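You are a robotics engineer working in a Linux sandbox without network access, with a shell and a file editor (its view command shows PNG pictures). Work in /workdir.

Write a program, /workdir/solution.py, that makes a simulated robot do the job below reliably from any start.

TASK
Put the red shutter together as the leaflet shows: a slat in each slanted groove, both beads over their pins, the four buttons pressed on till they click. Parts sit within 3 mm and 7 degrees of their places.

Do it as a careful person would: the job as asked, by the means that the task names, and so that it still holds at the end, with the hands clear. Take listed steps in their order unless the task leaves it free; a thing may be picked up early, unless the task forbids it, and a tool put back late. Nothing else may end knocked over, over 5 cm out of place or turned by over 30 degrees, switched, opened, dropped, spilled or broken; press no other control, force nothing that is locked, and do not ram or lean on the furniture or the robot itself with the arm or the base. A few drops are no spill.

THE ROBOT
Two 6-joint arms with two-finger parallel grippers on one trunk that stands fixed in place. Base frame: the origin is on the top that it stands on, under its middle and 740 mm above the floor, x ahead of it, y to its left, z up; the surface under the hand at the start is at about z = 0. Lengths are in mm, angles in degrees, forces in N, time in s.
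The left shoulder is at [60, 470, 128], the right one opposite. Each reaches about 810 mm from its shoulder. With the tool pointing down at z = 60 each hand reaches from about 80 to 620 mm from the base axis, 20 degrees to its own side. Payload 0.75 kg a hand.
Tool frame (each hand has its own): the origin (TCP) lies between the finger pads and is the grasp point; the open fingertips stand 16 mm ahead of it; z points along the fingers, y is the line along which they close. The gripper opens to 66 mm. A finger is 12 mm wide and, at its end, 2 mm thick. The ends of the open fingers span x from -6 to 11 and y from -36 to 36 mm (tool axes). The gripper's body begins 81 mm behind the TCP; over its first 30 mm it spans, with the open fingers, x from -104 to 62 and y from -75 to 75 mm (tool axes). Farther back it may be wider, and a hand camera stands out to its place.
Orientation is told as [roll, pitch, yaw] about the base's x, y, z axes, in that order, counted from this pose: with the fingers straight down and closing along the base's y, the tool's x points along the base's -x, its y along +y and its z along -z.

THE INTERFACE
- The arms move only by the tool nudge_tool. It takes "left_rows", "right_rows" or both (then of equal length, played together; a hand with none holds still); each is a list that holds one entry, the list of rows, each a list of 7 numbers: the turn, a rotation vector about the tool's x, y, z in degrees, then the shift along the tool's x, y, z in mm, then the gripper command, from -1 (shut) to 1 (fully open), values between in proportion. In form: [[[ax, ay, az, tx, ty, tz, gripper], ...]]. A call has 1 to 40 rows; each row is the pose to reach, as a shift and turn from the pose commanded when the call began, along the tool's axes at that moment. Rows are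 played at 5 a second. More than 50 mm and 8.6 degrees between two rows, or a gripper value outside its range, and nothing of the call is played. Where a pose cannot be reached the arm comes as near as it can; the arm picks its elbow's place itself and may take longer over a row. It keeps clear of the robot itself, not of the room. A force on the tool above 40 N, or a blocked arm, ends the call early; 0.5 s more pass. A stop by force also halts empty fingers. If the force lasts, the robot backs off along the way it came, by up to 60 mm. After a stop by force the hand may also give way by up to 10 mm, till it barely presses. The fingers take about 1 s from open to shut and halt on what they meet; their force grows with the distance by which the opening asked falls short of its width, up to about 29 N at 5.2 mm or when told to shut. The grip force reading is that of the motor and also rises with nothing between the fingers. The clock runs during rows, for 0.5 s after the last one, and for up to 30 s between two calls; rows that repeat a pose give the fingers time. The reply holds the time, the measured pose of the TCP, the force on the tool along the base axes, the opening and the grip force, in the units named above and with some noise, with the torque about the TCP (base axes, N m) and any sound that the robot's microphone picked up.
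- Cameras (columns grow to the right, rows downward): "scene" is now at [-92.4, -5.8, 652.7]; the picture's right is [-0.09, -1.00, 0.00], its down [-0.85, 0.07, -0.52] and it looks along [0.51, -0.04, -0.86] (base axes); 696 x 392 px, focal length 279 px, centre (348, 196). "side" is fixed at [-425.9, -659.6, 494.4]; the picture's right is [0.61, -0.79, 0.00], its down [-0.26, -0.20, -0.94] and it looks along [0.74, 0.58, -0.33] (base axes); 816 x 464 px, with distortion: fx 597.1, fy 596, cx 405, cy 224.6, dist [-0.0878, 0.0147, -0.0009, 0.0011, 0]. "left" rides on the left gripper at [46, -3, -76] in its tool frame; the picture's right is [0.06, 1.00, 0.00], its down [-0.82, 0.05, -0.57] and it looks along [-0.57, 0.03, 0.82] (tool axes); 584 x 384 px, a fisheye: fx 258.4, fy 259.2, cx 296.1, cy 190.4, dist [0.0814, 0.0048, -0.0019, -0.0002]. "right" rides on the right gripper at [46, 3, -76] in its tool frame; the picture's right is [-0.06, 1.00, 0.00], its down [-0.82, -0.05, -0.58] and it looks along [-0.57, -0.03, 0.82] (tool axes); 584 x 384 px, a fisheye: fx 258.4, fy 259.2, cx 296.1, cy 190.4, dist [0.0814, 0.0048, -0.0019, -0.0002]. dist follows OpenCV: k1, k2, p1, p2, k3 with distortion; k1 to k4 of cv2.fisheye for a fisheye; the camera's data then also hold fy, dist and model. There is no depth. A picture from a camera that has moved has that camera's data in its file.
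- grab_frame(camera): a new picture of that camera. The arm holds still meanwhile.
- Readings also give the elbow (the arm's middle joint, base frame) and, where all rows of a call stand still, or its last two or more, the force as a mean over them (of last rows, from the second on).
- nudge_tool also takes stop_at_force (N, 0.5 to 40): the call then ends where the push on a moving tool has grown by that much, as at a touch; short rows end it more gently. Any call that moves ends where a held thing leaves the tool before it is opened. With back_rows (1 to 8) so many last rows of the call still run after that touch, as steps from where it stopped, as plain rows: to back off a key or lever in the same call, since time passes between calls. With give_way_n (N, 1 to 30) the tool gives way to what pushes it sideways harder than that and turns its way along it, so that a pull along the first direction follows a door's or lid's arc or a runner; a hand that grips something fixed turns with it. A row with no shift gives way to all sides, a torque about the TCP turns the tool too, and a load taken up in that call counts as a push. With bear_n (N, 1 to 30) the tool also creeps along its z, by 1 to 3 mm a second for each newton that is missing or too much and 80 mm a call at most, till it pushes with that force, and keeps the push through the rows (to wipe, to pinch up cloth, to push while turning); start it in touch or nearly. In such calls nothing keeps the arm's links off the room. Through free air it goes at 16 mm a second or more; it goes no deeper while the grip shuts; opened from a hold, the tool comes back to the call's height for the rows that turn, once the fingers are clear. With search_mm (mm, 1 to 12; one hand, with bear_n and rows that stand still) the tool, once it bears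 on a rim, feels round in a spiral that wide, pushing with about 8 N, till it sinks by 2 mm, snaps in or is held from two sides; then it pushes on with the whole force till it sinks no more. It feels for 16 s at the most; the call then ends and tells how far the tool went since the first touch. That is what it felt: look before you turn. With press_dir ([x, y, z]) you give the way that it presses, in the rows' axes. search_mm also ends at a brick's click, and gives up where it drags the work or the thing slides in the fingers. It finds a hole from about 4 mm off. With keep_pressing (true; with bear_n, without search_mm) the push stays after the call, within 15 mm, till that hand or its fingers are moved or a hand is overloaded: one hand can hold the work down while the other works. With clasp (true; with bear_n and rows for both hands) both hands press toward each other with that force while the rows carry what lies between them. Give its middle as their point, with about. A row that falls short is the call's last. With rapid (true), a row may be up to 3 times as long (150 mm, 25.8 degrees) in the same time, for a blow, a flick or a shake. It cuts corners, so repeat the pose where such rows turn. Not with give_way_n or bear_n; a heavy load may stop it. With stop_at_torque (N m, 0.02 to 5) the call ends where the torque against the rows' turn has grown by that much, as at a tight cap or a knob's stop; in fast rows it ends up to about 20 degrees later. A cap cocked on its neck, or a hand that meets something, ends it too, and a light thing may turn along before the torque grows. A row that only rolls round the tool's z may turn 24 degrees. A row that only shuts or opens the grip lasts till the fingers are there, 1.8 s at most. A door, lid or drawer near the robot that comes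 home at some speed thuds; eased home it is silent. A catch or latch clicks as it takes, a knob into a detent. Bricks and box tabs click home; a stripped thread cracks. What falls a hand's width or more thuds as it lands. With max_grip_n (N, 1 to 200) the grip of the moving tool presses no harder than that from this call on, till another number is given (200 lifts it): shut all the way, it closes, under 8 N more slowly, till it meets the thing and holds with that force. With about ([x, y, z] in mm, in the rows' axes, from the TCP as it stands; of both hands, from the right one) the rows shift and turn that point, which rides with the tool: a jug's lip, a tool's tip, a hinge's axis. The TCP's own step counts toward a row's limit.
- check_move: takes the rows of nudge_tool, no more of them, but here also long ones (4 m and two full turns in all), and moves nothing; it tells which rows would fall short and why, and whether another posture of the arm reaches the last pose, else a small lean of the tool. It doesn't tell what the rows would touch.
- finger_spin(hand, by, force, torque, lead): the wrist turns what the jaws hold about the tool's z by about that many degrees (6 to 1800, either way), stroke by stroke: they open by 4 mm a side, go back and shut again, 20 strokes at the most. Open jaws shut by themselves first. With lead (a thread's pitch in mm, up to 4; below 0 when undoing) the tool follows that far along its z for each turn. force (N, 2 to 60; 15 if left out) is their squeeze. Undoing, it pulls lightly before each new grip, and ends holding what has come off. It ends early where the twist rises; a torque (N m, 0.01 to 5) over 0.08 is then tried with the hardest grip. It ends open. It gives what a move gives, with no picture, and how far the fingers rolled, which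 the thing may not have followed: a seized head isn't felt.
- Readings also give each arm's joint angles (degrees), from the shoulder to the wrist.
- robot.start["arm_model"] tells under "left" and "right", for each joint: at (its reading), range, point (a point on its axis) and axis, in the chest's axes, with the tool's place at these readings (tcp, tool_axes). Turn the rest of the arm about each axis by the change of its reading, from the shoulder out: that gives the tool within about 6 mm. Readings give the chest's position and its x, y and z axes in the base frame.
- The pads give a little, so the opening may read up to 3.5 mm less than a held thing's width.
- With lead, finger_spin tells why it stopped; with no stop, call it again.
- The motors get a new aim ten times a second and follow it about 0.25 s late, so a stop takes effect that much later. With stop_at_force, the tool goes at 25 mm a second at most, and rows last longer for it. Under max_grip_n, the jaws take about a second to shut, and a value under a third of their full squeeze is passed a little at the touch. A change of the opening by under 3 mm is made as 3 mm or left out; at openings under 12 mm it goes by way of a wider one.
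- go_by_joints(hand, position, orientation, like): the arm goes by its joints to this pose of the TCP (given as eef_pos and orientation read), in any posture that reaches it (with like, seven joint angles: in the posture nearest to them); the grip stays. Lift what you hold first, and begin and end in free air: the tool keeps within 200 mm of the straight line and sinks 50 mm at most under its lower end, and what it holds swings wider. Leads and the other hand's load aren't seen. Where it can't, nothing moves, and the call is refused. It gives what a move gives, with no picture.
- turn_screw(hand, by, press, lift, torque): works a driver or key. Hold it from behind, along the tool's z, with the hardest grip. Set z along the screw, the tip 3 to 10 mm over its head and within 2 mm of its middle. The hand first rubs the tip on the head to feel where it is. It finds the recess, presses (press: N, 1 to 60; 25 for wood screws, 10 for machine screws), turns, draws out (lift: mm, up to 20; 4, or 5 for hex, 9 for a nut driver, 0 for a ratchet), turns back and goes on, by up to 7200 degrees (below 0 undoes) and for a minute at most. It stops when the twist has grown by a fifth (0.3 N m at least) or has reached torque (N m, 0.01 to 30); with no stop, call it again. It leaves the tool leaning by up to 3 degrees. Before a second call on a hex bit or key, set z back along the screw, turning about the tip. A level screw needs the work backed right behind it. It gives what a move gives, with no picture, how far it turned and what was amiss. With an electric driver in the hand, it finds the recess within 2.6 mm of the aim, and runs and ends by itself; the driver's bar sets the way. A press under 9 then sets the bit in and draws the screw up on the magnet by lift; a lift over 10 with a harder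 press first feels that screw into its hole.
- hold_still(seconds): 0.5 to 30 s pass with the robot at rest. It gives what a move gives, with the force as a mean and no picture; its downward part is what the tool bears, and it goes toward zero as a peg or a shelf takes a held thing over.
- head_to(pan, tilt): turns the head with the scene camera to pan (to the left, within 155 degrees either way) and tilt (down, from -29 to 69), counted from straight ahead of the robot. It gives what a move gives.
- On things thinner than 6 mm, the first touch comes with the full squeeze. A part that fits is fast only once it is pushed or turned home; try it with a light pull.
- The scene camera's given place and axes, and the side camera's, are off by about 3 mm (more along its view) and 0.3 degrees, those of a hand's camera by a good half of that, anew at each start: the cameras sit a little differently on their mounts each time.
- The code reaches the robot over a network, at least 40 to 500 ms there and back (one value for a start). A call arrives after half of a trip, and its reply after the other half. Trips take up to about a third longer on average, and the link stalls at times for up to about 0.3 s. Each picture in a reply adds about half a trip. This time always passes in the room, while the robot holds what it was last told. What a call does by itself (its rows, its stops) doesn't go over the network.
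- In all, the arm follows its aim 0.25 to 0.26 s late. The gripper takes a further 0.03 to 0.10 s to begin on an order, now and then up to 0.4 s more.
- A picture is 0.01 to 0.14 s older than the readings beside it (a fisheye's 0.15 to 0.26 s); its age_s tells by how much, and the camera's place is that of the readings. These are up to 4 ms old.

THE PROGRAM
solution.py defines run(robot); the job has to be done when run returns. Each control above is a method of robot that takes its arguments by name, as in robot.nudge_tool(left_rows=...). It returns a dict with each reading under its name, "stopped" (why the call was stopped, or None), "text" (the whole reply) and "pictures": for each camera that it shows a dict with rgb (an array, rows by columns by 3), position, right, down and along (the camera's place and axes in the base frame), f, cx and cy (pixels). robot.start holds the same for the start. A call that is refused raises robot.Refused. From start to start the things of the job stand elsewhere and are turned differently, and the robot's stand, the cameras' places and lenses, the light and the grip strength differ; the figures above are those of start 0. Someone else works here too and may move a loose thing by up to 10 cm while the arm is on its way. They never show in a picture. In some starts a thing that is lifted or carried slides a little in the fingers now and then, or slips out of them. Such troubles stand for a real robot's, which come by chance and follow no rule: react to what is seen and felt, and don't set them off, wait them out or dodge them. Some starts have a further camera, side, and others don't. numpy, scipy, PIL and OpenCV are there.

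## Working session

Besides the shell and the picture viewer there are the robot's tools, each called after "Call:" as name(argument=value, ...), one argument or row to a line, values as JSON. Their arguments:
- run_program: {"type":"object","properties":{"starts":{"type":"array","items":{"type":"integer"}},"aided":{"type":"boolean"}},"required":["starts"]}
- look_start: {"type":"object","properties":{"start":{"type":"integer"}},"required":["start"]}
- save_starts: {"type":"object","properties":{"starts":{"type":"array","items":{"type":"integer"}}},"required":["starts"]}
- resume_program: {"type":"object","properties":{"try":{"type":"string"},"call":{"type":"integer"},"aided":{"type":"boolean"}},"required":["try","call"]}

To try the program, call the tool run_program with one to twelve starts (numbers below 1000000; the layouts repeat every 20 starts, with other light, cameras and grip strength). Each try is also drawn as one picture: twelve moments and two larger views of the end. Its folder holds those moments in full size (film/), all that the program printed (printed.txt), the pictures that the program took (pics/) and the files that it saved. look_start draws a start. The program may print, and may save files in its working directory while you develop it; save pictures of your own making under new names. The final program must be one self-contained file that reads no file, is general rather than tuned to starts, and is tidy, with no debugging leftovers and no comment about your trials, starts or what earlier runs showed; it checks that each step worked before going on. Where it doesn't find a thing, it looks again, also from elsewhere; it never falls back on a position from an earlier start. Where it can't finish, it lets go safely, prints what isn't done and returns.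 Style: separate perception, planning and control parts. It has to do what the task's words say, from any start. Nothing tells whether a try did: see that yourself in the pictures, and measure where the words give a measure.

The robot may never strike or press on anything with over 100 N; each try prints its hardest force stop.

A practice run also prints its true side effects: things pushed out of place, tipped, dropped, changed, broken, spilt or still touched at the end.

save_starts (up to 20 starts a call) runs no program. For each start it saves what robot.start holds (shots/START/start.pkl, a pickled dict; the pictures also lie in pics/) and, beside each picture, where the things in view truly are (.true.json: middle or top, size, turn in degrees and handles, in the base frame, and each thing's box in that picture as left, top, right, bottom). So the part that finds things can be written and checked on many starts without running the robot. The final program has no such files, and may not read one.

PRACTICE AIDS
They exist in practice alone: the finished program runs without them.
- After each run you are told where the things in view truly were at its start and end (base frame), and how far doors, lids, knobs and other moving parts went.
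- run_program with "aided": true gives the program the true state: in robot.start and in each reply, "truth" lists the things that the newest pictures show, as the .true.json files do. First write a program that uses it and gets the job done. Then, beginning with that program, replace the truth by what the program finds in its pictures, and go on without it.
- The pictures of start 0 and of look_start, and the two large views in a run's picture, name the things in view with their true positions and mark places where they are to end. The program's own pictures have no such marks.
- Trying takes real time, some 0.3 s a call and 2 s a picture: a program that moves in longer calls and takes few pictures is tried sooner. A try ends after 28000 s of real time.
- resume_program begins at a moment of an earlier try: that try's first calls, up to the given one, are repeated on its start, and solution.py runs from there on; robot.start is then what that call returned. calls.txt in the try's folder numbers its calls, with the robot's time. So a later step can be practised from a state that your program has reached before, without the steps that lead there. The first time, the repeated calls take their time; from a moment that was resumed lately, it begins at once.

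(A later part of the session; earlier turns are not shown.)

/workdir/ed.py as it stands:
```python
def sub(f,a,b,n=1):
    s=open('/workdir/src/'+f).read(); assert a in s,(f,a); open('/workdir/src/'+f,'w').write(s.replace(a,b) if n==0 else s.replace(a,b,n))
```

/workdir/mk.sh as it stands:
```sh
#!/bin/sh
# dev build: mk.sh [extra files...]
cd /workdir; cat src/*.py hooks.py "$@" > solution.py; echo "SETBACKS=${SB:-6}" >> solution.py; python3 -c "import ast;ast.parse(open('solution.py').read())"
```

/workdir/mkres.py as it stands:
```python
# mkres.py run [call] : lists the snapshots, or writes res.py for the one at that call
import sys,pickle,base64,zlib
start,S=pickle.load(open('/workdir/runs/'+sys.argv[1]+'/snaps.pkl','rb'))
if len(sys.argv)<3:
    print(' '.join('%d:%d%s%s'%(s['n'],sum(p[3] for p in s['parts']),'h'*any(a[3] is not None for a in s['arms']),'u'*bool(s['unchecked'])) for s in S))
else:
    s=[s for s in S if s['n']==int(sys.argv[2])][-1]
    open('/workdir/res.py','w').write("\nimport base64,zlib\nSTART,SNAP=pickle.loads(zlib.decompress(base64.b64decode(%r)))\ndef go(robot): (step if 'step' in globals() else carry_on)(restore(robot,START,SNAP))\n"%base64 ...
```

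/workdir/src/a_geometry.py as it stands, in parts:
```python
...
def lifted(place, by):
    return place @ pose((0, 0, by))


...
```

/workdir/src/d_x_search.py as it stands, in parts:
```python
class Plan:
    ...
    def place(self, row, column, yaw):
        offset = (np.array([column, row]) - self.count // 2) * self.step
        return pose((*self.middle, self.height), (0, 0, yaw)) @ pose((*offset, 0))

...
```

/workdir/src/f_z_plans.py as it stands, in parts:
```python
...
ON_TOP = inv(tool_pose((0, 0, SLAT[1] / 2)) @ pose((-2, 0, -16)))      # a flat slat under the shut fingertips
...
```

```bash
cd /workdir; cat src/h_job.py
```

```text
class Fitting:
    """How a kind of part is lowered into its seat.

    ends: the points of it that go in first; within: how well they have to be lined up, and above: how high over the
    seat; stages: the heights that it is lowered to, each with the height that its ends have to get below there;
    tries: how often one grip is tried; aim: a shift along the part; aside: how far from the seat it is looked at,
    toward the frame's middle and toward the shoulder; stands: its height over the seat where it can be stood there."""

    def __init__(self, ends, within, above, stages, tries, aim, aside, stands=None):
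        self.ends, self.within, self.above, self.stages = np.array(ends, float), within, above, stages
        self.tries, self.aim, self.aside, self.stands = tries, aim, np.array([*aside, 0.0]), stands

    def offsets(self, place, part):
        return apply(inv(place) @ part, self.ends) - self.ends


FITTINGS = {
    "slat": Fitting(ends=[(79, 0, -18), (-79, 0, -18)], within=(0.5, 1.2, 2), above=47, stages=[(31, 35.5), (18, 24)],
                    tries=3, aim=-0.7, aside=(0, 16.5), stands=41.8),
    "bead": Fitting(ends=[(130, 0, 0), (-130, 0, 0)], within=(0.7, 0.7, 2), above=25, stages=[(13, 17.5), (2, 10)],
                    tries=3, aim=-0.5, aside=(50, 0)),
    "button": Fitting(ends=[(0, 0, -8)], within=(0.45, 0.45, 2), above=14, stages=[(1.5, 6)],
                      tries=1, aim=-0.5, aside=(0, 31), stands=0)}
TRIES = [(0, 0, 0), (0, 0, 0), (-0.6, 0, 0), (0, -0.7, 0), (0.8, 0, 0), (-0.6, 0.7, 0)]     # shifts of the aim, in turn
PRESSES = [(0, 0, 0), (0.2, 0, 0), (-0.2, 0, 0), (0, 0.2, 0), (0, -0.2, 0), (0, 0, 0)]      # sideways shares of a push
PROUD = {"slat": 3.5, "bead": 14, "button": 14}     # a part that is seen higher over its seat has stuck on its way
ASKEW = 22                                          # and a slat's end as high as this rests on the frame
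COAXES = [(0.3, 6), (0, 9), (0.3, 7), (0, 9)]       # sideways share and force of the pushes on a button that sticks
VANTAGES = [(-50, 130, 190, 0, 0, -30), (-70, 90, 130, -25, 0, 0), (-80, 140, 140, 0, -25, -80),
            (-20, 170, 130, 10, 20, 10), (-130, 110, 140, -15, -20, -20)]       # the left hand's, in the frame's axes
SETBACKS, STEPS = 25, 120           # so many at the most before the job is given up


class Job:
    """The steps of the leaflet."""

    def __init__(self, robot):
        self.link = Link(robot)
        self.arms = [Arm(self.link, side) for side in ("left", "right")]
        self.bench = Bench(View(robot.start["pictures"]["scene"]), self.arms)
        self.planner = Planner(self.bench)
        self.misses = 0             # how often the part in hand has missed its seat
        self.regrips = 0            # how often its grip has been given up
        self.tries = 0              # how often it has been tried in its present grip, or checked since it was let go
        self.trail = None           # where a part was lost that has not been looked for yet
        self.unchecked = None       # the arm, the part and the tool's pose of a release that has not been checked yet
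        self.doubts = []            # buttons that were not heard to click

    # ---- moves

    def travel(self, arm, path, **options):
        done = arm.follow(path, **options)
        self.check_grip(arm)
        return done

    def go(self, arm, target):
        """Takes an arm to a pose or a posture, round whatever is in the way."""
        goal = arm.chain.posture(target) if np.shape(target) == (4, 4) else target
        if goal is None:
            raise Blocked("a pose is out of reach")
        if np.abs(arm.joints() - goal).max() < 1:
            return
        if not arm.aim_known:
            arm.renew_aim()
        if not self.travel(arm, self.planner.space(arm).route(arm.joints(), goal, self.planner.rest(arm))):
            raise Blocked("an arm was stopped on its way")

    def straight(self, arm, *targets, pace=10.0, **options):
        path, space = [arm.joints()], self.planner.space(arm)
        for target in targets:
            leg = space.line(path[-1], target)
            if leg is None:
                raise Blocked("a pose is out of reach")
            path += leg[1:]
        return self.travel(arm, path, pace=pace, **options)

    def park(self, arm):
        self.go(arm, self.planner.rest(arm))

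    def touch_down(self, arm, place, held, deepest):
        """Lowers the hand as if to bring a part in this grip to this place, or so much deeper, till it is held up.

        The steps are the finer the stiffer the arm is there. Gives the height at which it was held up, or None."""
        step = np.clip((norm((place[:3, 3] - arm.chain.shoulder)[:2]) / 180) ** 2, 1.5, 4.5)
        for depth in np.arange(deepest, 2 * step - 9.5, -step)[::-1]:
            self.straight(arm, lifted(place, -depth) @ inv(held), pace=4, free=False, stop_at_force=25)
            height = ((arm.place() @ held)[2, 3] - place[2, 3]) / place[2, 2]
            if height + depth > 0.9 * step:
                return height
        return None

    # ---- getting ready, and finding things

    def gaze(self, pan, tilt):
        self.link.call("head_to", pan=pan, tilt=tilt)

    def prepare(self):
        view, gazes = View(self.link.robot.start["pictures"]["scene"]), [(0, 62), (20, 52), (-20, 52), (0, 45)]
        while not self.bench.find_frame(view):
            if not gazes:
                raise GiveUp("the frame is not to be seen")
            self.gaze(*gazes.pop(0))
            view = self.link.picture("scene")
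        self.gaze(0, 62)
        for arm in self.arms:
            self.park(arm)
        self.bench.find_frame(self.link.picture("scene"))
        for arm in self.arms:
            self.calibrate(arm)
            self.park(arm)
        self.survey(SEATS)

    def calibrate(self, arm):
        """Looks at the frame from several vantages, which tells how the arm stands against its readings."""
        side = np.sign(arm.chain.shoulder[1])
        for x, y, z, roll, pitch, yaw in VANTAGES:
            tool = self.bench.frame @ tool_pose((x, side * y, z), (side * roll, pitch, side * yaw))
            if self.planner.space(arm).allows(tool, 25) is not None:
                self.go(arm, tool)
                self.bench.see_frame(arm, arm.look())

    def survey(self, forms):
        """Looks for the parts that are not accounted for: with the scene camera, then closely with a hand's."""
        for arm in self.arms:
            self.park(arm)
        scene = self.link.picture("scene")
        for form in forms:
            kind, visited = kind_of(form), []
            for hint in self.bench.hints(scene, form) if self.bench.lacking(kind) else []:
                point = hint.place[:3, 3]
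                if not self.bench.lacking(kind) or len(visited) > COUNTS[kind] // 2 + 4:
                    break
                if self.bench.is_new(hint) and all(norm(point - p) > 50 for p in visited):
                    visited.append(point)
                    self.look_for([form], point, hint.place[:3, 0 if kind == "bead" else 1])

    def look_for(self, forms, point, across=Y):
        """Looks for parts round this point, from the first viewpoint that an arm gets to."""
        for arm, posture in self.planner.viewpoints(point, across):
            try:
                self.park(self.planner.other(arm))
                arm.opening = WIDE
                self.go(arm, posture)
            except Blocked:
                continue
            view = arm.look()
            for form in forms:
                self.bench.find(arm, view, form, point)
            return

    def search(self, kind):
        """Looks where a part was lost, then over the whole table from afar, then patch by patch."""
        trail, self.trail = self.trail, None
        if trail is not None:
            self.look_for(FORMS[kind], trail * [1, 1, 0])
        if self.bench.lacking(kind):
            self.survey(FORMS[kind])
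        for x, y in itertools.product((60, 260, 460), range(-450, 451, 180)):
            if not self.bench.loose(kind):
                self.look_for(FORMS[kind], np.array([x, y, 0.0]))
        if not self.bench.loose(kind):
            raise GiveUp(f"a {kind} is not to be found")

    def lose(self, part, near, why):
        self.bench.forget(part, near)
        self.trail, self.unchecked = near, None
        raise Blocked(f"a {part.kind} {why}")

    # ---- taking a part

    def check_grip(self, arm):
        if arm.part and not arm.holds(arm.part.form):
            part, arm.part = arm.part, None
            self.lose(part, (arm.place() @ arm.held)[:3, 3], "is not in the fingers")

    def give_up_grip(self, part, why):
        self.tries = max(self.tries, FITTINGS[part.kind].tries)
        raise Blocked(f"a {part.kind} {why}")

    def take(self, part, seat, way):
        """Picks up a loose part after a close look, or one that has just been seen to lodge over its seat."""
        arm, held = way.arm, hold(part.form, way.lean)
        self.park(self.planner.other(arm))
        part.place, part.seat = part.place @ way.spin, seat
        arm.opening = OPENINGS[part.form]
        self.planner.failed.append(part.place @ inv(held))
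        for _ in range(4):
            before = part.place
            self.go(arm, backed(before @ inv(held)))
            if not part.seated and not self.bench.see_loose(arm, arm.look(), part):
                self.lose(part, before[:3, 3], "is not where it was")
            if norm(gap(before, part.place)[:3]) < 8:
                break
        tool = self.planner.failed[-1] = part.place @ inv(held)
        self.straight(arm, backed(tool, 26))
        height = self.touch_down(arm, part.place, held, 0)
        if height is not None and height < 7:
            if arm.value("wrist_force")[2] > 8:         # the fingertips are on the table
                part.place = lifted(part.place, height + 2)
            self.straight(arm, part.place @ inv(held), free=False)
        arm.grip(0)
        gripped = inv(arm.place()) @ part.place
        if norm(gripped[:3, 3] - held[:3, 3]) > 8 or not arm.holds(part.form):
            self.release(arm, OPENINGS[part.form], -LOOK_FROM * tool[:3, 2])
            if part.seated:
                raise Blocked(f"a {part.kind} was not gripped where it seemed to lodge")
            self.lose(part, part.place[:3, 3], "was not gripped")
        self.planner.failed.pop()
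        arm.part, arm.held = part, from_axes(held[:3, :3], gripped[:3, 3] * [1, 0, 1])
        part.seated, self.unchecked, self.tries = False, None, 0
        self.straight(arm, backed(arm.place(), LOOK_FROM))

    def draw_out(self, part, way, shift):
        """Slides a flat slat over the table with the shut fingertips on its top; then it has to be looked for anew."""
        arm, place = way.arm, part.place @ way.spin
        self.park(self.planner.other(arm))
        self.planner.failed.append(place @ inv(ON_TOP))
        arm.opening = 0
        self.go(arm, lifted(place, 25) @ inv(ON_TOP))
        height = self.touch_down(arm, place, ON_TOP, 9)
        if height is not None and abs(height) < 5:
            self.straight(arm, shifted(lifted(arm.place() @ ON_TOP, -2.5), shift) @ inv(ON_TOP), pace=4, free=False,
                          stop_at_force=25)
        self.straight(arm, backed(arm.place()), free=False)
        self.lose(part, part.place[:3, 3] + shift, "had to be drawn into the open")

    def release(self, arm, opening, away):
        """Opens the fingers and draws them back by this shift."""
        arm.part = None
        arm.grip(opening)
        self.straight(arm, shifted(arm.place(), away))

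    def offer(self, giver, taker, held):
        """Holds a slat out till the other hand sees it as it means to grip it; gives that hand's pose for the grip."""
        for _ in range(3):
            self.park(taker)
            place, turn = self.planner.meeting(giver)
            self.go(giver, place @ inv(giver.held))
            place = giver.place() @ giver.held @ turn
            self.go(taker, backed(place @ inv(held)))
            seen = self.bench.see_offered(taker.look(), place, giver)
            if seen is None:
                break
            slide = gap(giver.held, inv(giver.place()) @ seen @ inv(turn)) * [1, 0, 1, 0, 1, 0]
            giver.held = nudged(giver.held, slide)
            if abs(slide[4]) < 10:
                return seen @ inv(held)
        self.give_up_grip(giver.part, "is not seen by the hand that is to take it")

    def pass_slat(self, giver):
        taker, part, held = self.planner.other(giver), giver.part, hold("slat", 0)
        taker.opening = 40
        self.straight(taker, self.offer(giver, taker, held))
        taker.grip(0)
        if not taker.holds("slat"):
            self.release(taker, 40, -LOOK_FROM * taker.place()[:3, 2])
            self.give_up_grip(part, "was missed by the other hand")
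        part.form, taker.part, taker.held, self.tries = "slat", part, held, 0
        self.release(giver, giver.width() + 26, -LOOK_FROM * giver.place()[:3, 2])
        self.park(giver)

    def set_down(self, arm, seat=None):
        part = arm.part
        part.place = self.planner.free_spot(arm, seat)
        self.hover(arm, part.place)
        self.stand(arm, part.place)
        self.straight(arm, part.place @ inv(arm.held), free=False)
        self.release(arm, OPENINGS[part.form], Z * LOOK_FROM)

    def let_go(self, arm):
        """Lowers the held part onto whatever is under it and opens the fingers."""
        opening, height = OPENINGS[arm.part.form], (arm.place() @ arm.held)[2, 3]
        self.straight(arm, shifted(arm.place(), -Z * height), free=False, stop_at_force=15)
        self.release(arm, opening, Z * LOOK_FROM)

    def hover(self, arm, place):
        """Brings the held part over this place. Tells whether it is fit to be stood there; a slat is looked at."""
        self.go(arm, lifted(place, 25) @ inv(arm.held))
        return arm.part.form != "slat" or self.bench.see_held(arm, arm.look(), CARRIED)

    def stand(self, arm, place):
        """Lowers the held part till it stands firmly at this place, which levels it and tells how high it is held."""
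        height = self.touch_down(arm, place, arm.held, 14.5)
        if height is not None:
            arm.held = lifted(arm.held, -height)

    # ---- putting a part in its place

    def deliver(self, arm):
        """Puts the held part in its seat, or gets it into another grip."""
        self.check_grip(arm)
        part = arm.part
        self.park(self.planner.other(arm))
        self.tries += 1
        spent = self.tries > FITTINGS[part.kind].tries
        self.regrips += spent
        way = not spent and self.planner.delivery(arm)
        if not way and part.kind == "slat" and self.regrips < 2:
            self.pass_slat(arm)
        elif not way:
            self.regrips = self.tries = 0
            self.set_down(arm, part.seat)
        elif self.insert(arm, part.seat @ way.spin):
            part.place, part.seated, self.unchecked = self.bench.frame @ part.seat, True, (arm, part, arm.place())
            self.misses = self.regrips = self.tries = 0
            self.release(arm, RELEASES[part.kind], part.place[:3, 2] * 45)
        else:
            self.misses += 1
            raise Blocked(f"a {part.kind} missed its seat")

    def sight(self, arm, seat, fitting):
        """Beside the seat, makes out how the part is held and how the frame lies; gives the seat's pose so seen."""
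        beside = self.bench.frame @ pose(fitting.aside * np.sign([-seat[0, 3], arm.chain.shoulder[1], 0])) @ seat
        if fitting.stands is None:
            self.go(arm, lifted(beside, fitting.above + 9) @ inv(arm.held))
        elif self.hover(arm, lifted(beside, fitting.stands)):
            self.stand(arm, lifted(beside, fitting.stands))
            self.straight(arm, lifted(beside, fitting.above + 9) @ inv(arm.held), free=False)
        else:
            self.give_up_grip(arm.part, "is not seen to sit well in the fingers")
        view = arm.look()
        frame = self.bench.see_frame(arm, view)
        self.bench.see_held(arm, view)
        return frame @ seat

    def line_up(self, arm, place, fitting):
        self.straight(arm, lifted(place, 8) @ inv(arm.held), place @ inv(arm.held))
        for _ in range(4):
            if (np.abs(fitting.offsets(place, arm.place() @ arm.held)) < fitting.within).all():
                return
            self.straight(arm, place @ inv(arm.held))

    @staticmethod
    def coax(arm, place):
        """Bears on a button while it sticks on the point of its pin: now toward its seat, now straight down.

        Then it eases off, since a click that comes while a picture is taken is not heard."""
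        for share, force in COAXES:
            middle = (arm.place() @ arm.held)[:3, 3]
            way = place[:3, 3] - middle
            if way[2] > -4.5 or not arm.push(middle, force * (share * unit(way * [1, 1, 0]) - Z)):
                break
        arm.push(place[:3, 3], np.zeros(3))

    def insert(self, arm, seat):
        """Lowers the held part into its seat, or takes it up again if it misses. Tells whether it went in."""
        fitting, self.link.clicked = FITTINGS[arm.part.kind], False
        place = self.sight(arm, seat, fitting) @ pose(X * fitting.aim + TRIES[self.misses % len(TRIES)])
        self.line_up(arm, lifted(place, fitting.above), fitting)
        for height, limit in fitting.stages:
            self.straight(arm, lifted(place, height) @ inv(arm.held), pace=4, free=False)
            if arm.part.kind == "button":
                self.coax(arm, place)
            unseen = not self.bench.see_held(arm, arm.look()) and arm.part.kind == "slat"
            heights = fitting.offsets(place, arm.place() @ arm.held)[:, 2]
            if unseen or heights.max() > limit:
                self.straight(arm, shifted(arm.place(), place[:3, 2] * (fitting.above + 9 - heights.min())), free=False)
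                return False
        return True

    def press(self, arm, part, tool, forces):
        """Presses on a part's top with the shut fingertips, turned as in that pose, ever harder till it clicks."""
        up, height = part.place[:3, 2], SIZES[part.kind][2]
        tip = apply(tool, (2 - np.clip(40 * tool[:3, 0] @ up, -5, 5), 0, 16))
        top = part.place[:3, 3] + up * height / 2
        arm.grip(0)
        self.straight(arm, shifted(tool, top - tip + up * height), shifted(tool, top - tip + up * 5))
        self.straight(arm, shifted(tool, top - tip), pace=3, free=False)
        touch, aside = apply(inv(arm.place()), top), PRESSES[(self.tries - 1) % len(PRESSES)]
        for force in forces:
            slid = norm(np.cross(apply(arm.place(), touch) - top, up))
            if self.link.clicked or slid > 4 or not arm.push(top, force * (aside - up)):
                break
        self.straight(arm, shifted(arm.place(), up * 40), free=False)

    def inspect(self, arm, part, tool):
        """Looks from over where a part was let go, again and again unless it is seen to be down in its seat.

        Gives how high it was seen to stand at the least, with its pose in the seat's axes; or None."""
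        sights = []
        for distance in (45, 90, 25):
            over = shifted(tool, part.place[:3, 2] * distance)
            if arm.chain.posture(over) is None or any(height <= PROUD[part.kind] for height, _ in sights):
                continue
            self.go(arm, over)
            arm.grip(WIDE)
            off = self.bench.see_seated(arm, arm.look(), part)
            if off is not None:
                sights.append((max(apply(off, X * end * SIZES[part.kind] / 2)[2] for end in (1, -1)), off))
        return min(sights, key=lambda sight: sight[0], default=None)

    def settle(self, arm, part, tool):
        """Sees that a slat or a bead which was let go is in its seat; else presses it home or takes it up again."""
        part.place = self.bench.frame @ part.seat
        sight = self.inspect(arm, part, tool)
        if sight is None:
            self.lose(part, part.place[:3, 3], "is not in its seat")
        height, off = sight
        if height <= PROUD[part.kind]:
            self.unchecked = None
        elif self.tries > len(PRESSES):
            raise GiveUp(f"a {part.kind} does not go home")
        elif part.kind == "slat" and height > ASKEW:
            part.place = part.place @ off
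            ways = self.planner.takes(part)
            if ways:
                self.take(part, part.seat, max(ways, key=lambda way: way.merit))
            raise Blocked("a slat had lodged askew")
        else:
            self.press(arm, part, tool, (5, 10))
            raise Blocked(f"a {part.kind} had to be pushed home")

    def click_on(self, arm, part, tool):
        """Presses a button that was let go on its pin, unless it has clicked already."""
        if self.tries > len(PRESSES):
            self.doubts.append(part)
        elif not self.link.clicked:
            self.press(arm, part, tool, (7, 12, 17, 22, 26, 29))
            if not self.link.clicked and self.inspect(arm, part, tool) is None and self.tries > 1:
                self.lose(part, part.place[:3, 3], "is not on its pin")
            if not self.link.clicked:
                raise Blocked("a button did not click")
        self.unchecked = None

    # ---- the whole job

    def fetch(self, kind):
        seats, parts = self.bench.free_seats(kind), self.bench.loose(kind)
        for slide in filter(None, map(self.planner.slide, parts)):
            self.draw_out(*slide)
        choice = self.planner.choose(kind, seats[:1] if kind == "slat" else seats)
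        if choice is None:
            self.lose(parts[0], parts[0].place[:3, 3], "is out of reach")
        self.take(*choice)

    def advance(self, kind):
        holder = next((arm for arm in self.arms if arm.part), None)
        if holder:
            self.deliver(holder)
        elif self.unchecked:
            self.tries += 1
            (self.click_on if self.unchecked[1].kind == "button" else self.settle)(*self.unchecked)
        elif self.trail is not None or not self.bench.loose(kind):
            self.search(kind)
        else:
            self.fetch(kind)

    def assemble(self):
        self.prepare()
        setbacks = 0
        for _ in range(STEPS):
            kinds = [kind for kind in SEATS if self.bench.free_seats(kind)]
            if not kinds and not self.unchecked:
                return
            try:
                self.advance(kinds[0] if kinds else None)
            except Blocked as setback:
                print(f"Setback: {setback}.")
                setbacks += 1
                if setbacks > SETBACKS:
                    break
        raise GiveUp("too much went wrong")

    def withdraw(self):
        """Sets down what is held and takes the hands clear."""
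        for step, arm in itertools.product((self.set_down, self.park, self.let_go, self.park), self.arms):
            try:
                if arm.part or step == self.park:
                    step(arm)
            except Blocked as trouble:
                print(f"The {arm.side} arm could not withdraw: {trouble}.")

    def report(self):
        for kind in SEATS:
            if self.bench.free_seats(kind):
                print(f"Not done: {len(self.bench.free_seats(kind))} of {COUNTS[kind]} {kind}s are not in place.")
        for part in self.doubts + ([self.unchecked[1]] if self.unchecked else []):
            print(f"Not done: a {part.kind} is not known to be home.")


def run(robot):
    job = Job(robot)
    try:
        job.assemble()
    except (Blocked, GiveUp) as trouble:
        print(f"Giving up: {trouble}.")
    job.withdraw()
    job.report()
```

```bash
cd /workdir; cat src/g_arm.py src/f_z_plans.py
```

```text
# ============================== control ==============================

CAMERA_SEATS = {"left": (46.4, -2.8, -76.0), "right": (46.4, 2.8, -76.0)}        # in the tools' axes


class Link:
    """The robot, with its newest readings."""

    def __init__(self, robot):
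        self.robot, self.reading, self.clicked = robot, dict(robot.start), False
        self.chest = from_axes(np.array(robot.start["chest axes"]).T, robot.start["chest position"])

    def call(self, name, **arguments):
        try:
            reply = getattr(self.robot, name)(**arguments)
        except self.robot.Refused as refusal:
            raise Blocked(str(refusal)) from refusal
        self.reading.update(reply)
        self.clicked |= any(sound in str(reply.get("heard", "")) for sound in ("click", "snap"))
        return reply

    def picture(self, camera):
        return View(self.call("grab_frame", camera=camera)["pictures"][camera])


class Friction:
    """How far each joint's aim has to lead it, from its load and the way it moves; learnt as the arm lands."""

    USUAL = np.array([[0, 0.14, 0, 0], [-0.1, 0.2, -0.15, 0.09], [-0.1, 0.2, -0.1, 0.03],
                      [0, 0.15, -0.2, 0], [0.05, 0.17, -0.2, 0], [0, 0.17, 0, 0]])
    SPREAD, NOISE = np.array([0.08, 0.08, 0.03, 0.03]), 0.1

    def __init__(self):
        self.factors = self.USUAL.copy()
        self.doubt = np.tile(np.diag(self.SPREAD ** 2), (6, 1, 1))

    @staticmethod
    def terms(loads, way):
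        return np.stack([np.ones(6), way, loads, way * np.abs(loads)], 1)

    def lead(self, loads, way):
        return (self.factors * self.terms(loads, way)).sum(1)

    def learn(self, loads, way, lead):
        surprise = np.clip(lead - self.lead(loads, way), -0.3, 0.3)
        for j, terms in enumerate(self.terms(loads, way)):
            if way[j]:
                self.doubt[j, :2, :2] += np.eye(2) * 0.012 ** 2
                gain = self.doubt[j] @ terms / (terms @ self.doubt[j] @ terms + self.NOISE ** 2)
                self.factors[j] += gain * surprise[j]
                self.doubt[j] -= np.outer(gain, terms @ self.doubt[j])


class Arm:
    """One arm: `model` is the arm as its readings tell it, `chain` as it truly is."""

    STIFFNESS = np.radians([60, 245, 225, 57, 85, 10])          # N m a degree

    def __init__(self, link, side):
        self.link, self.side = link, side
        self.aim, self.aim_known = self.read(), False
        mount = inv(self.aim) @ View(link.robot.start["pictures"][side]).place
        mount[:3, 3] = CAMERA_SEATS[side]
        self.model = self.chain = Chain(link.reading["arm_model"][side], link.chest, mount)
        self.friction = Friction()
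        self.opening, self.part, self.held = self.width(), None, None

    def value(self, name):
        return self.link.reading[f"{self.side}_{name}"]

    def read(self):
        return tool_pose(self.value("eef_pos"), self.value("orientation"))

    def width(self):
        return self.value("width")

    def gap(self):
        return max(self.opening, self.width())

    def holds(self, form):
        return -4 < self.width() - SIZES[form][1] < 3

    def joints(self):
        rough = np.array(self.value("joint angles"))[JOINTS]
        exact = self.model.solve(self.read(), rough)
        return rough if exact is None or np.abs(exact - rough).max() > 3 else exact

    def place(self):
        return self.chain.forward(self.joints())

    def look(self):
        view = self.link.picture(self.side)
        view.joints = self.joints()
        self.locate(view)
        return view

    def locate(self, view):
        view.tool = self.chain.forward(view.joints)
        view.place = view.tool @ self.chain.mount

    def aim_for(self, q, way=np.zeros(6), push=None):
        """The aim that brings the joints there, moving that way; push is a point and a force to bring to bear on it."""
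        aim = q + self.friction.lead(self.model.loads(q), way)
        if push is not None:
            _, axes, points = self.chain.frames(q)
            aim = aim + (np.cross(push[0] - points, push[1]) * axes).sum(1) / 1000 / self.STIFFNESS
        return self.model.forward(aim)

    def renew_aim(self):
        """Sets the aim afresh to where the arm is; for free air."""
        aim = self.aim_for(self.joints())
        angles = Rotation.from_matrix(aim[:3, :3] @ DOWN).as_euler("xyz", degrees=True)
        self.link.call("go_by_joints", hand=self.side, position=aim[:3, 3].tolist(), orientation=angles.tolist(),
                       like=list(self.value("joint angles")))
        self.aim, self.aim_known = aim, True

    def play(self, aims, **options):
        """Plays these aims, one a row. Tells whether all of them were played."""
        grip = float(np.clip(self.opening / 33 - 1, -1, 1))
        aims = [step for a, b in zip([self.aim, *aims], aims) for step in steps_between(a, b, 48, 8)]
        for first in range(0, len(aims), 40):
            some = aims[first:first + 40]
            steps = [inv(self.aim) @ aim for aim in some]
            rows = [[*turn_of(step).tolist(), *step[:3, 3].tolist(), grip] for step in steps]
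            reply = self.link.call("nudge_tool", **{f"{self.side}_rows": [rows]}, **options)
            self.aim = some[-1]
            if reply["stopped"] or "short by" in reply["text"]:
                self.aim, self.aim_known = self.aim_for(self.joints()), False
                return False
        return True

    def paced(self, path, pace):
        """The path cut into rows of at most so many millimetres, with a gentle start and end."""
        poses = [self.chain.forward(q) for q in path]
        steps = np.array([gap(a, b) for a, b in zip(poses, poses[1:])])
        costs = np.maximum(np.linalg.norm(steps[:, :3], axis=1) / pace, np.linalg.norm(steps[:, 3:], axis=1) / 6.5)
        marks = np.r_[0, np.cumsum(costs + 1e-6)]
        shares = np.r_[0.5, np.ones(int(np.ceil(max(marks[-1] - 1.1, 0)))), 0.4, 0.2]
        stops = np.r_[0, np.cumsum(shares)] / shares.sum() * marks[-1]
        return np.stack([np.interp(stops, marks, joint) for joint in np.transpose(path)], 1)

    def follow(self, path, pace=38.0, free=True, **options):
        """Goes along a path of postures, each joint's aim leading it by its friction."""
        rows = self.paced(path, pace)
        changes = np.diff(rows, axis=0)
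        moves = np.abs(changes).sum(0) > 0.07
        ways = np.sign(changes) * moves
        aims = [self.aim_for(q, way) for q, way in zip([rows[0], *rows[1:], rows[-1]], [ways[0], *ways, ways[-1]])]
        done = self.play(aims, **options)
        if done and free:
            read, loads = self.joints(), self.model.loads(rows[-1])
            slid = np.abs(rows[-1] - rows[max(-5, -len(rows))]) > 0.5
            aimed = self.model.solve(self.aim, read)
            if self.aim_known and aimed is not None:
                self.friction.learn(loads, ways[-1] * slid, aimed - read)
        return done

    def push(self, point, force):
        """Brings this force to bear on a point that the hand touches."""
        q = self.joints()
        way = np.sign(np.linalg.solve(self.chain.jacobian(q)[1], np.r_[force, 0, 0, 0])) * [0, 1, 1, 0, 0, 0]
        return self.play([self.aim_for(q, way, (point, force))] * 2)

    def grip(self, opening, rows=2):
        self.opening = opening
        self.play([self.aim] * rows)


OPENINGS = {"slat": 20.0, "flat slat": 46.0, "bead": 35.0, "button": 30.0}      # the fingers as they come to a part
RELEASES = {"slat": 14.0, "bead": 35.0, "button": 28.0}                         # and as they leave it in its seat
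LEANS = {"slat": (0, 10, 20), "flat slat": (0, 20, -20), "bead": (0, 12), "button": (0, 14, 28, -14, -28, -40)}
SEAT_HEIGHTS = {"slat": (18, 67), "bead": (2, 47), "button": (0, 47)}      # the lowest and highest stop over a seat
LOOK_FROM, WIDE = 50.0, 66.0
PASSING, SETTING_DOWN = 6, 100          # what these ways to change the grip cost in merit
TIGHTEST = -4                           # the least clearance at a grip, since the blocks are larger than the things
ROOMY = 18                              # the merit of a grip that has room enough
ASTRAY = 50                             # the merit of taking a part that has fallen or been set down, and is in the way

# From a slat's axes in the hand that gives it to its axes in the hand that takes it, and how far the first points down.
HANDOVERS = {"slat": ([turned((0, 180, 0))], 0),
             "flat slat": ([turned((0, 0, 180)) @ turned((quarter, 0, 0)) for quarter in (90, -90)], 45)}


def hold(form, lean):
    """A part's pose in the tool's axes: fingers across its y, leaning so that they point toward its +x."""
    tips = {"slat": (-34, 0, -2), "flat slat": (-34, 0, -3 + 0.1 * abs(lean)), "bead": (-94, 0, -3.2),
            "button": (0, 0, -5.2 + 0.08 * abs(lean))}[form]
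    return inv(pose(tips, (0, -lean, 0)) @ tool_pose((0, 0, 0)) @ pose((-2, 0, -16)))


ON_TOP = inv(tool_pose((0, 0, SLAT[1] / 2)) @ pose((-2, 0, -16)))      # a flat slat under the shut fingertips


def backed(tool, by=LOOK_FROM):
    return tool @ pose((0, 0, -by))


class Way:
    """How an arm holds a part at one place: the turn of the part's axes about their z, and the fingers' lean."""

    def __init__(self, arm, spin, lean, merit):
        self.arm, self.spin, self.lean, self.merit = arm, turned((0, 0, spin)), lean, merit


class Planner:
    """Chooses arms, grips and paths."""

    def __init__(self, bench):
        self.bench = bench
        self.failed = []            # the tool's poses in grips that came to nothing
        self.tightest = TIGHTEST

    def other(self, arm):
        return self.bench.arms[arm is self.bench.arms[0]]

    def space(self, arm, opening=None, without=(), alone=False):
        other, blocks = self.other(arm), self.bench.obstacles(without)
        if not alone:
            blocks += arm_blocks(other.chain, other.joints(), other.gap())
            blocks += [Box(other.place() @ other.held, SIZES[other.part.form])] if other.part else []
        load = None
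        if arm.part:        # with room for it to slide and droop in the fingers
            size = SIZES[arm.part.form]
            load = Box(arm.held, size + Z * (10 + 0.1 * size[0]))
        return Space(arm.chain, blocks, arm.gap() if opening is None else opening, load)

    @staticmethod
    def rest(arm, ahead=210, out=0, height=230):
        x, y, _ = arm.chain.shoulder
        return arm.chain.posture(tool_pose((x + ahead, y + np.sign(y) * out, height)))

    def viewpoints(self, point, across):
        """Arms and postures from which a hand's camera sees this point, with the fingers' line near that direction."""
        arms = sorted(self.bench.arms, key=lambda arm: norm(arm.chain.shoulder - point))
        spaces = [self.space(arm, WIDE, alone=True) for arm in arms]
        for lean, distance in ((0, 190), (18, 190), (0, 140), (35, 170), (50, 150)):
            for arm, space in zip(arms, spaces):
                options = []
                for bearing, spin in itertools.product(range(0, 360 if lean else 1, 45), range(0, 360, 30)):
                    leaning = pose(point, lean * turned((0, 0, bearing))[:3, 0])
                    tool = leaning @ tool_pose((0, 0, 0), (0, 0, spin)) @ pose((30, 0, -distance))
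                    q = space.allows(tool, 25, 8)
                    if q is not None:
                        options.append((100 * abs(tool[:3, 1] @ across) - abs(q[5]) / 10, q))
                if options:
                    yield arm, max(options, key=lambda option: option[0])[1]

    def merit(self, space, tools, ease):
        """How comfortable the worst of these poses is; None if one is out of reach or too tight."""
        worst = np.inf
        for tool in tools:
            q = space.chain.posture(tool)
            if q is None or space.chain.ease(q) < ease:
                return None
            clearance = space.clearance(q, with_load=False)
            if clearance < self.tightest:
                return None
            comfort = min(space.chain.ease(q), 20) + 3 * min(clearance, 4) + 10 * min(clearance, 0) - abs(q[5]) / 30
            worst = min(worst, comfort)
        return worst

    def ways(self, arm, form, place, opening, leans=(), heights=None, without=(), grip=None):
        """The best way for each lean in which this arm can hold a part at this place, or for a given grip.

        The hand has to get there from these heights, or else along its fingers."""
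        space, best = self.space(arm, opening, without, alone=True), {}
        grips = {lean: hold(form, lean) for lean in leans} if grip is None else {0: grip}
        for (lean, held), spin in itertools.product(grips.items(), range(0, 360, 20 if form == "button" else 180)):
            tool = place @ turned((0, 0, spin)) @ inv(held)
            if any(norm(gap(tool, other)) < 12 for other in self.failed):
                continue
            tools = [shifted(tool, place[:3, 2] * h) for h in heights] if heights else [tool, backed(tool)]
            merit = self.merit(space, tools, 6 if grip is None else 2)
            if merit is not None:
                alike = sum(norm(backed(tool)[:3, 3] - backed(other)[:3, 3]) < 12 for other in self.failed)
                merit -= abs(lean) / 4 + 10 * alike
                if lean not in best or merit > best[lean].merit:
                    best[lean] = Way(arm, spin, lean, merit)
        return sorted(best.values(), key=lambda way: -way.merit)

    def takes(self, part, shift=(0, 0, 0)):
        place = shifted(part.place, shift)
        return [way for arm in self.bench.arms
                for way in self.ways(arm, part.form, place, OPENINGS[part.form], LEANS[part.form], without=[part])]

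    def slide(self, part):
        """For a slat that lies flat on the table with no room for the fingers: a way and a shift to draw it out."""
        def comfort(shift):
            return max((way.merit for way in self.takes(part, shift)), default=-np.inf)

        if part.form != "flat slat" or part.place[2, 3] > 6 or comfort((0, 0, 0)) > ROOMY:
            return None
        ways = [way for arm in self.bench.arms
                for way in self.ways(arm, part.form, part.place, 0, without=[part], grip=ON_TOP)]
        space, points = self.space(self.bench.arms[0], without=[part], alone=True), part.block().surface(6)
        shifts = [length * turned((0, 0, bearing))[:3, 0] for length in (15, 30, 60) for bearing in range(0, 360, 20)]
        shifts = [shift for shift in shifts if all(space.room(points + share * shift) >= min(space.room(points), 2)
                                                   for share in (0.25, 0.5, 0.75, 1))]
        shift = max(shifts, key=lambda shift: comfort(shift) - norm(shift) / 10, default=None)
        if not ways or shift is None or comfort(shift) <= comfort((0, 0, 0)) + 5:
            return None
        return part, max(ways, key=lambda way: way.merit), shift

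    def puts(self, arm, kind, seat, grip=None):
        leans = (0,) if kind == "slat" else LEANS[kind]
        return self.ways(arm, kind, self.bench.frame @ seat, RELEASES[kind], leans, SEAT_HEIGHTS[kind], grip=grip)

    def delivery(self, arm):
        """The best way to seat the part that this arm holds; None if it had better change its grip."""
        part = arm.part
        own = self.puts(arm, part.kind, part.seat, arm.held)
        if part.kind == "slat":
            square = part.form == "slat" and norm(gap(arm.held, hold("slat", 0))[3:]) < 8
            rivals = self.puts(self.other(arm), "slat", part.seat)
            own = [way for way in own if square and all(way.merit >= rival.merit - PASSING for rival in rivals)]
        return own[0] if own else None

    @staticmethod
    def change_of_grip(part, take, put):
        if (take.arm, take.lean, part.form) == (put.arm, put.lean, part.kind):
            return 0
        return PASSING * (1 if take.arm is not put.arm else 3) if part.kind == "slat" else SETTING_DOWN

    def options(self, parts, seats):
        """For each part and seat, the best take and put: in one grip if that can be."""
        puts = [[way for arm in self.bench.arms for way in self.puts(arm, parts[0].kind, seat)] for seat in seats]
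        table = {}
        for part in parts:
            takes, bonus = self.takes(part), ASTRAY * (part.form != part.kind or part.seat is not None)
            for index, ends in enumerate(puts):
                pairs = [(a.merit + b.merit - self.change_of_grip(part, a, b) + bonus, a, b)
                         for a in takes for b in ends]
                if pairs:
                    table[part, index] = max(pairs, key=lambda pair: pair[0])
        return table

    def choose(self, kind, seats):
        """The part, its seat and the way to take it, for the next step. If there is none, more is allowed next time."""
        parts = self.bench.loose(kind)
        table = self.options(parts, seats)
        self.tightest = TIGHTEST if table else max(self.tightest - 3, 2.5 * TIGHTEST)
        if not table:
            self.failed.clear()
            return None
        best = (-np.inf, None)
        for order in itertools.permutations(parts + [None] * (len(seats) - len(parts)), len(seats)):
            pairs = [pair for pair in zip(order, range(len(seats))) if pair in table]
            total = sum(table[pair][0] + 1000 for pair in pairs)
            if pairs and total > best[0]:
                best = (total, pairs[0])
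        part, index = best[1]
        return part, seats[index], table[part, index][1]

    def free_spot(self, arm, seat=None):
        """A pose on the bare table where the arm can set its part down; with a seat, handy for taking it there."""
        form = arm.part.form
        space, here = self.space(arm, alone=True), arm.place()[:3, 3]
        ends = [] if seat is None else [way for each in self.bench.arms for way in self.puts(each, form, seat)]
        spots = [Part(form, pose((x, y, SIZES[form][2] / 2), (0, 0, yaw))) for x in range(60, 461, 40)
                 for y in range(-400, 401, 40) for yaw in ((0,) if form == "button" else (0, 90))]
        rooms = {spot: space.room(spot.block().surface(12), 50) for spot in spots}
        for spot in sorted(spots, key=lambda spot: norm(spot.place[:3, 3] - here) - 12 * rooms[spot]):
            if rooms[spot] <= 8 or FRAME_AREA.moved(self.bench.frame).distance(spot.place[:3, 3]) < 0:
                continue
            ways = self.ways(arm, form, spot.place, OPENINGS[form], heights=(6, LOOK_FROM), grip=arm.held)
            if ways and (not ends or any(a.merit > 15 and not self.change_of_grip(spot, a, b)
                                         for a in self.takes(spot) for b in ends)):
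                return spot.place @ ways[0].spin
        raise Blocked(f"no room to set the {form} down")

    def meeting(self, giver):
        """Where the giver is to hold out its slat to the other hand, and the turn to the slat's axes in that hand."""
        taker, (turns, dip), options = self.other(giver), HANDOVERS[giver.part.form], []
        spaces, side = [self.space(arm, alone=True) for arm in (giver, taker, taker)], np.sign(giver.chain.shoulder[1])
        for x, z, spin, turn in itertools.product((260, 320, 380), (210, 250, 300), range(0, 360, 30), turns):
            place = pose((x, 0, z), ((dip - 90) * side, 0, 0)) @ turned((0, 0, spin))
            taking = place @ turn @ inv(hold("slat", 0))
            tools = (place @ inv(giver.held), taking, backed(taking))
            postures = [space.chain.posture(tool) for space, tool in zip(spaces, tools)]
            if all(q is not None and giver.chain.ease(q) > 15 for q in postures):
                twist = max(np.abs(q[[3, 5]]).max() for q in postures)
                options.append((z + 2 * twist, place, turn, postures))
        for _, place, turn, postures in sorted(options, key=lambda option: option[0]):
            if all(space.clearance(q) > 30 for space, q in zip(spaces, postures)):
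                return place, turn
        raise Blocked("no place to pass the slat from hand to hand")
```

```bash
cd /workdir; python3 - <<'E'
from ed import sub
sub('h_job.py', "lifted(arm.place() @ ON_TOP, -2.5)", "lifted(arm.place() @ ON_TOP, -6.5)")
E
cat exp21.py; python3 mkres.py 051_start120 232; SB=14 ./mk.sh res.py exp21.py; cat t71.py
```

```text
def step(J):
    global STEPS
    STEPS=9; carry_on(J)
from dev import *
def show(run,a,b,side):
    for l in loadlog(run):
        if l[0]=='call' and a<=l[1]<=b:
            r=l[4]
            if l[2]=='grab_frame': print(l[1],'pic'); continue
            print(l[1],l[2],len(l[3].get(side+'_rows',[[]])[0]),r[side+'_eef_pos'],r[side+'_orientation'],r[side+'_wrist_force'],r[side+'_width'],r.get('stopped'))
show(sys.argv[1],int(sys.argv[2]),int(sys.argv[3]),sys.argv[4])
```

Call:
resume_program(
  try="051_start120",
  call=232,
)

```text
start 120: the program ran to its end; ended at 1093 s after 66 calls; force stops 0; side effects: none; picture: runs/053_start120/film.png
truly, at the start (base frame, mm): shutter slat middle [424.0, 436.0, 24.0], turned -90.0 degrees; shutter slat middle [417.0, 403.0, 24.0], turned -90.0 degrees; shutter slat middle [409.0, 370.0, 24.0], turned -90.0 degrees; shutter slat middle [402.0, 337.0, 24.0], turned -90.0 degrees; shutter slat middle [394.0, 303.0, 24.0], turned -90.0 degrees; shutter slat middle [385.0, -241.0, 24.0], turned -90.0 degrees; shutter slat middle [397.0, -273.0, 24.0], turned -90.0 degrees; shutter slat middle [409.0, -304.0, 24.0], turned -90.0 degrees; shutter slat middle [421.0, -336.0, 24.0], turned -90.0 degrees; cover bead middle [194.0, 43.0, 17.0], turned -90.0 degrees; cover bead middle [243.0, 43.0, 17.0], turned -90.0 degrees; wooden button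 middle [138.0, 19.0, 8.0], turned -72.0 degrees; wooden button middle [197.0, 277.0, 8.0], turned 110.0 degrees; wooden button middle [83.0, -58.0, 8.0], turned -146.0 degrees; wooden button middle [138.0, -336.0, 8.0], turned -172.0 degrees; red shutter frame middle [390.0, 20.0, 40.0], turned -90.0 degrees
truly, at the end (base frame, mm): shutter slat middle [389.0, 76.0, 32.0], turned -90.0 degrees; shutter slat middle [390.0, 44.0, 32.0], turned -90.0 degrees; shutter slat middle [409.0, 370.0, 24.0], turned 152.0 degrees; shutter slat middle [268.0, 399.0, 18.0], turned 0.0 degrees; shutter slat middle [305.0, 252.0, 4.0], turned 95.0 degrees; shutter slat middle [389.0, 11.0, 32.0], turned 90.0 degrees; shutter slat middle [390.0, -22.0, 32.0], turned 90.0 degrees; shutter slat middle [390.0, -55.0, 32.0], turned 90.0 degrees; shutter slat middle [390.0, -88.0, 32.0], turned 90.0 degrees; cover bead middle [194.0, 43.0, 17.0], turned -90.0 degrees; cover bead middle [243.0, 43.0, 17.0], turned -90.0 degrees; wooden button middle [138.0, 19.0, 8.0], turned -72.0 degrees; wooden button middle [197.0, 277.0, 8.0], turned 110.0 degrees; wooden button middle [83.0, -58.0, 8.0], turned -146.0 degrees; wooden button middle [138.0, -336.0, 8.0], turned -172.0 degrees; slat comb middle [409.0, 370.0, 9.0], turned -103.0 degrees
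Setback: a slat had to be drawn into the open.
Setback: a slat had to be drawn into the open.
Giving up: too much went wrong.
Not done: 3 of 9 slats are not in place.
Not done: 2 of 2 beads are not in place.
Not done: 4 of 4 buttons are not in place.
```

```bash
cd /workdir; cat runs/053_start120/log.txt | head -60; python3 t71.py 053_start120 232 300 left
```

```text
c0 p-1 DRAW [307. 256.   3.] left [-30.   0.   0.]
Setback: a slat had to be drawn into the open.
c7 p0 look slat flat slat [277. 256.   0.] lacking 0
c7 p0 DRAW [303. 255.   3.] left [-15.   0.   0.]
Setback: a slat had to be drawn into the open.
c14 p1 look slat flat slat [288. 255.   0.] lacking 0
c14 p1 TAKE slat [417. 439.  23.] -> [ 0. 56. 32.] left 0 t=955
c20 p2  PASS
   p3 offered [ 0.1 -1.2 -0.7  0.   0.   0. ] 102/1.00
   p4 held d [-2.8 -0.   0.7 -0.  -0.  -0.1] 79/0.92 
   stand d -0.6 calls 2 F [-3.8, -7.2, 7.4]
   p5 held d [ 0. -0.  0. -0.  0. -0.] 74/0.88/0.90 74/0.88/0.90 74/0.88/0.90 
   above [ 0.  -1.  45.9 -0.2  0.   0.1] right
   p6 stage [-0.1 -0.3 30.5 -0.1  0.1  0. ] F [-5.8, -8.8, 0.7] d [-0.3  0.1  0.  -0.   0.  -0.1] 80/0.92 
   p7 stage [ 0.6 -0.5 17.   0.   0.3 -0. ] F [-5.1, -8.7, 0.9] d [-0.5  0.1  0.1 -0.   0.1 -0.1] 75/0.94 
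   last [ 0.6 -0.5 17.   0.   0.3 -0. ] F [-5.1, -8.7, 0.9]
   p8 seated -0.8 358/0.96 68/0.97 
c45 p8 TAKE slat [395. 340.  24.] -> [ 0. 90. 32.] left 0 t=1041
Giving up: too much went wrong.
c52 p9  SET DOWN
   p10 held d [-1.   0.   1.7  0.3 -0.9  0.4] 68/0.82/0.83 74/0.83/0.84 
   stand d -3.1 calls 8 F [-1.5, -1.2, 13.8]
Not done: 3 of 9 slats are not in place.
Not done: 2 of 2 beads are not in place.
Not done: 4 of 4 buttons are not in place.
END real 144 cpu 28
```

View /workdir/runs/053_start120/film.png

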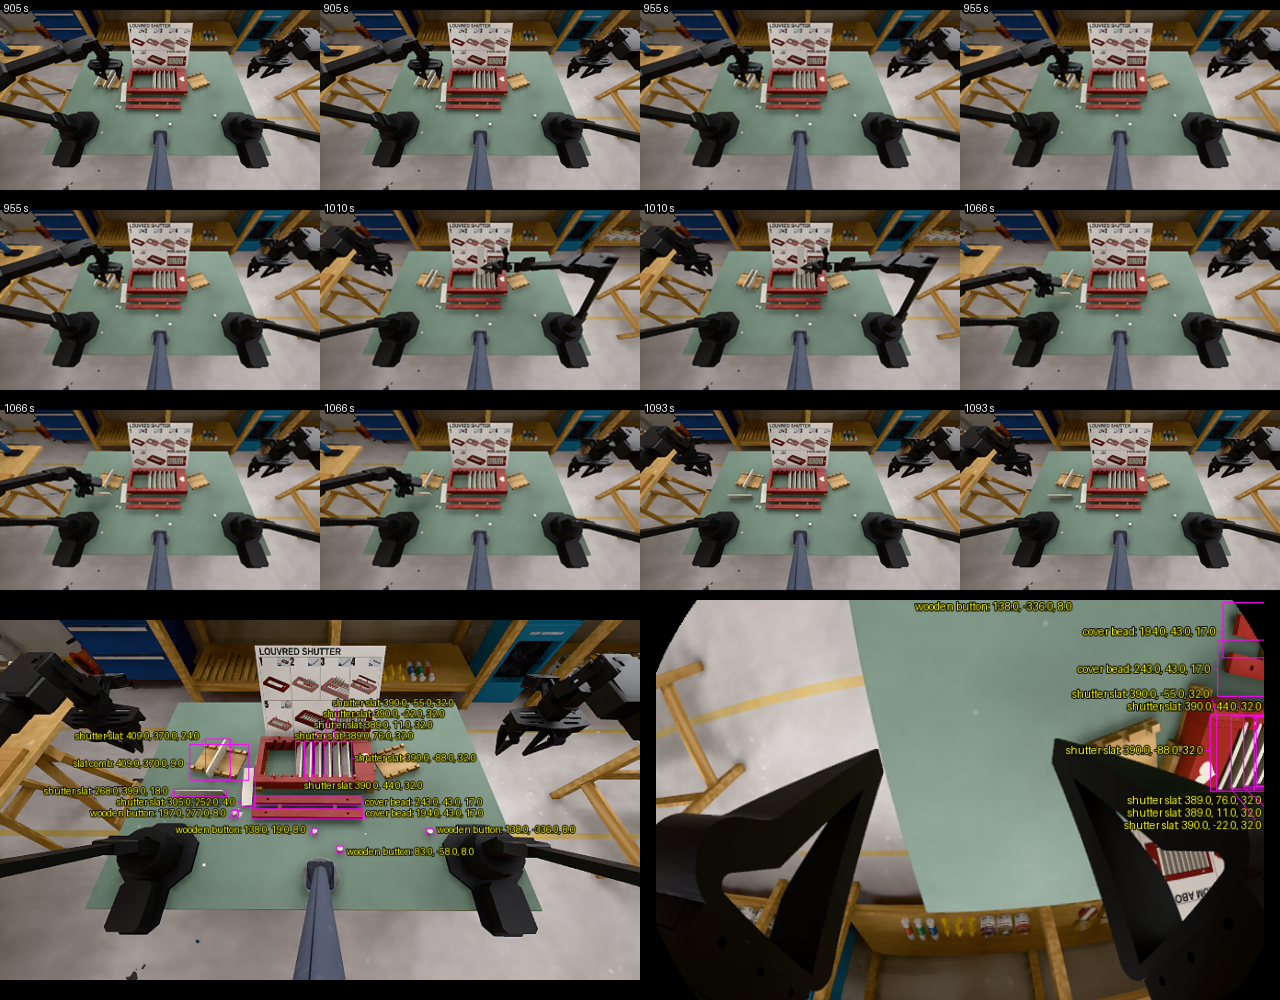

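```bash
cd /workdir; python3 t71.py 053_start120 0 14 left; echo; python3 t71.py 052_start120 0 14 left
```

```text
1 nudge_tool 8 [313.8, 245.3, 47.3] [-0.8, -2.0, 4.7] [0.5, -0.6, 2.9] 0.0 None
2 nudge_tool 11 [314.8, 246.7, 23.6] [-0.9, -2.0, 4.7] [1.0, -1.0, 3.8] 0.0 None
3 nudge_tool 5 [314.8, 246.8, 22.6] [-0.8, -2.0, 4.7] [-1.4, 1.4, 14.8] 0.0 None
4 nudge_tool 12 [293.2, 245.7, 23.0] [-1.9, -3.1, 5.3] [7.2, -3.6, 7.5] 0.0 None
5 nudge_tool 9 [292.2, 246.8, 72.4] [-1.8, -3.1, 5.4] [0.6, -0.7, -5.2] 0.0 None
6 nudge_tool 8 [251.6, 248.3, 190.6] [-0.5, -1.7, -0.2] [0.7, -0.7, -3.4] 65.9 None
7 pic
8 nudge_tool 31 [306.5, 246.1, 47.0] [0.8, 1.7, -175.0] [0.1, -0.2, 2.5] 0.0 None
9 nudge_tool 10 [307.7, 244.9, 23.4] [0.9, 1.9, -175.5] [0.0, -0.7, 3.0] 0.0 None
10 nudge_tool 6 [307.6, 245.0, 22.7] [1.0, 1.9, -175.5] [0.6, 0.0, 13.1] 0.0 None
11 nudge_tool 8 [300.2, 243.6, 22.7] [2.0, 2.9, -174.9] [6.4, -3.1, 4.9] 0.0 None
12 nudge_tool 9 [300.3, 244.8, 72.9] [1.9, 3.1, -175.1] [0.1, -0.9, -4.8] 0.0 None
13 nudge_tool 31 [263.3, 246.4, 190.3] [-0.5, -1.7, -0.4] [0.9, -0.9, -4.8] 65.9 None
14 pic

1 nudge_tool 8 [313.6, 245.5, 47.3] [-0.8, -2.0, 4.6] [0.2, 0.0, 4.3] 0.0 None
2 nudge_tool 11 [314.6, 246.1, 23.0] [-0.8, -2.0, 4.7] [-0.2, 0.1, 3.5] 0.0 None
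3 nudge_tool 5 [314.6, 246.3, 22.7] [-1.0, -1.8, 4.8] [-2.3, 1.8, 12.3] 0.0 None
4 nudge_tool 12 [288.8, 245.6, 22.9] [-1.4, -2.1, 5.0] [6.5, -4.8, 1.0] 0.0 None
5 nudge_tool 9 [289.4, 246.3, 73.7] [-1.2, -2.1, 5.2] [1.4, -1.9, -3.5] 0.0 None
6 nudge_tool 8 [252.6, 249.2, 190.4] [-0.5, -1.8, -0.2] [0.1, -0.3, -4.4] 65.9 None
7 pic
8 nudge_tool 31 [307.6, 246.2, 47.5] [0.8, 1.6, -174.6] [0.7, 0.1, 2.7] 0.0 None
9 nudge_tool 11 [308.0, 245.2, 23.4] [0.7, 1.9, -175.1] [0.9, -0.7, 2.2] 0.0 None
10 nudge_tool 6 [308.7, 244.9, 22.4] [0.9, 1.9, -175.2] [0.1, -0.1, 12.9] 0.0 None
11 nudge_tool 8 [298.1, 244.1, 22.8] [1.4, 2.4, -175.0] [5.3, -3.7, 2.3] 0.0 None
12 nudge_tool 9 [298.2, 245.4, 72.5] [1.4, 2.5, -175.2] [0.3, -1.0, -5.6] 0.0 None
13 nudge_tool 31 [263.6, 246.9, 190.1] [-0.6, -1.8, -0.5] [1.4, -1.2, -4.1] 65.9 None
14 pic
```

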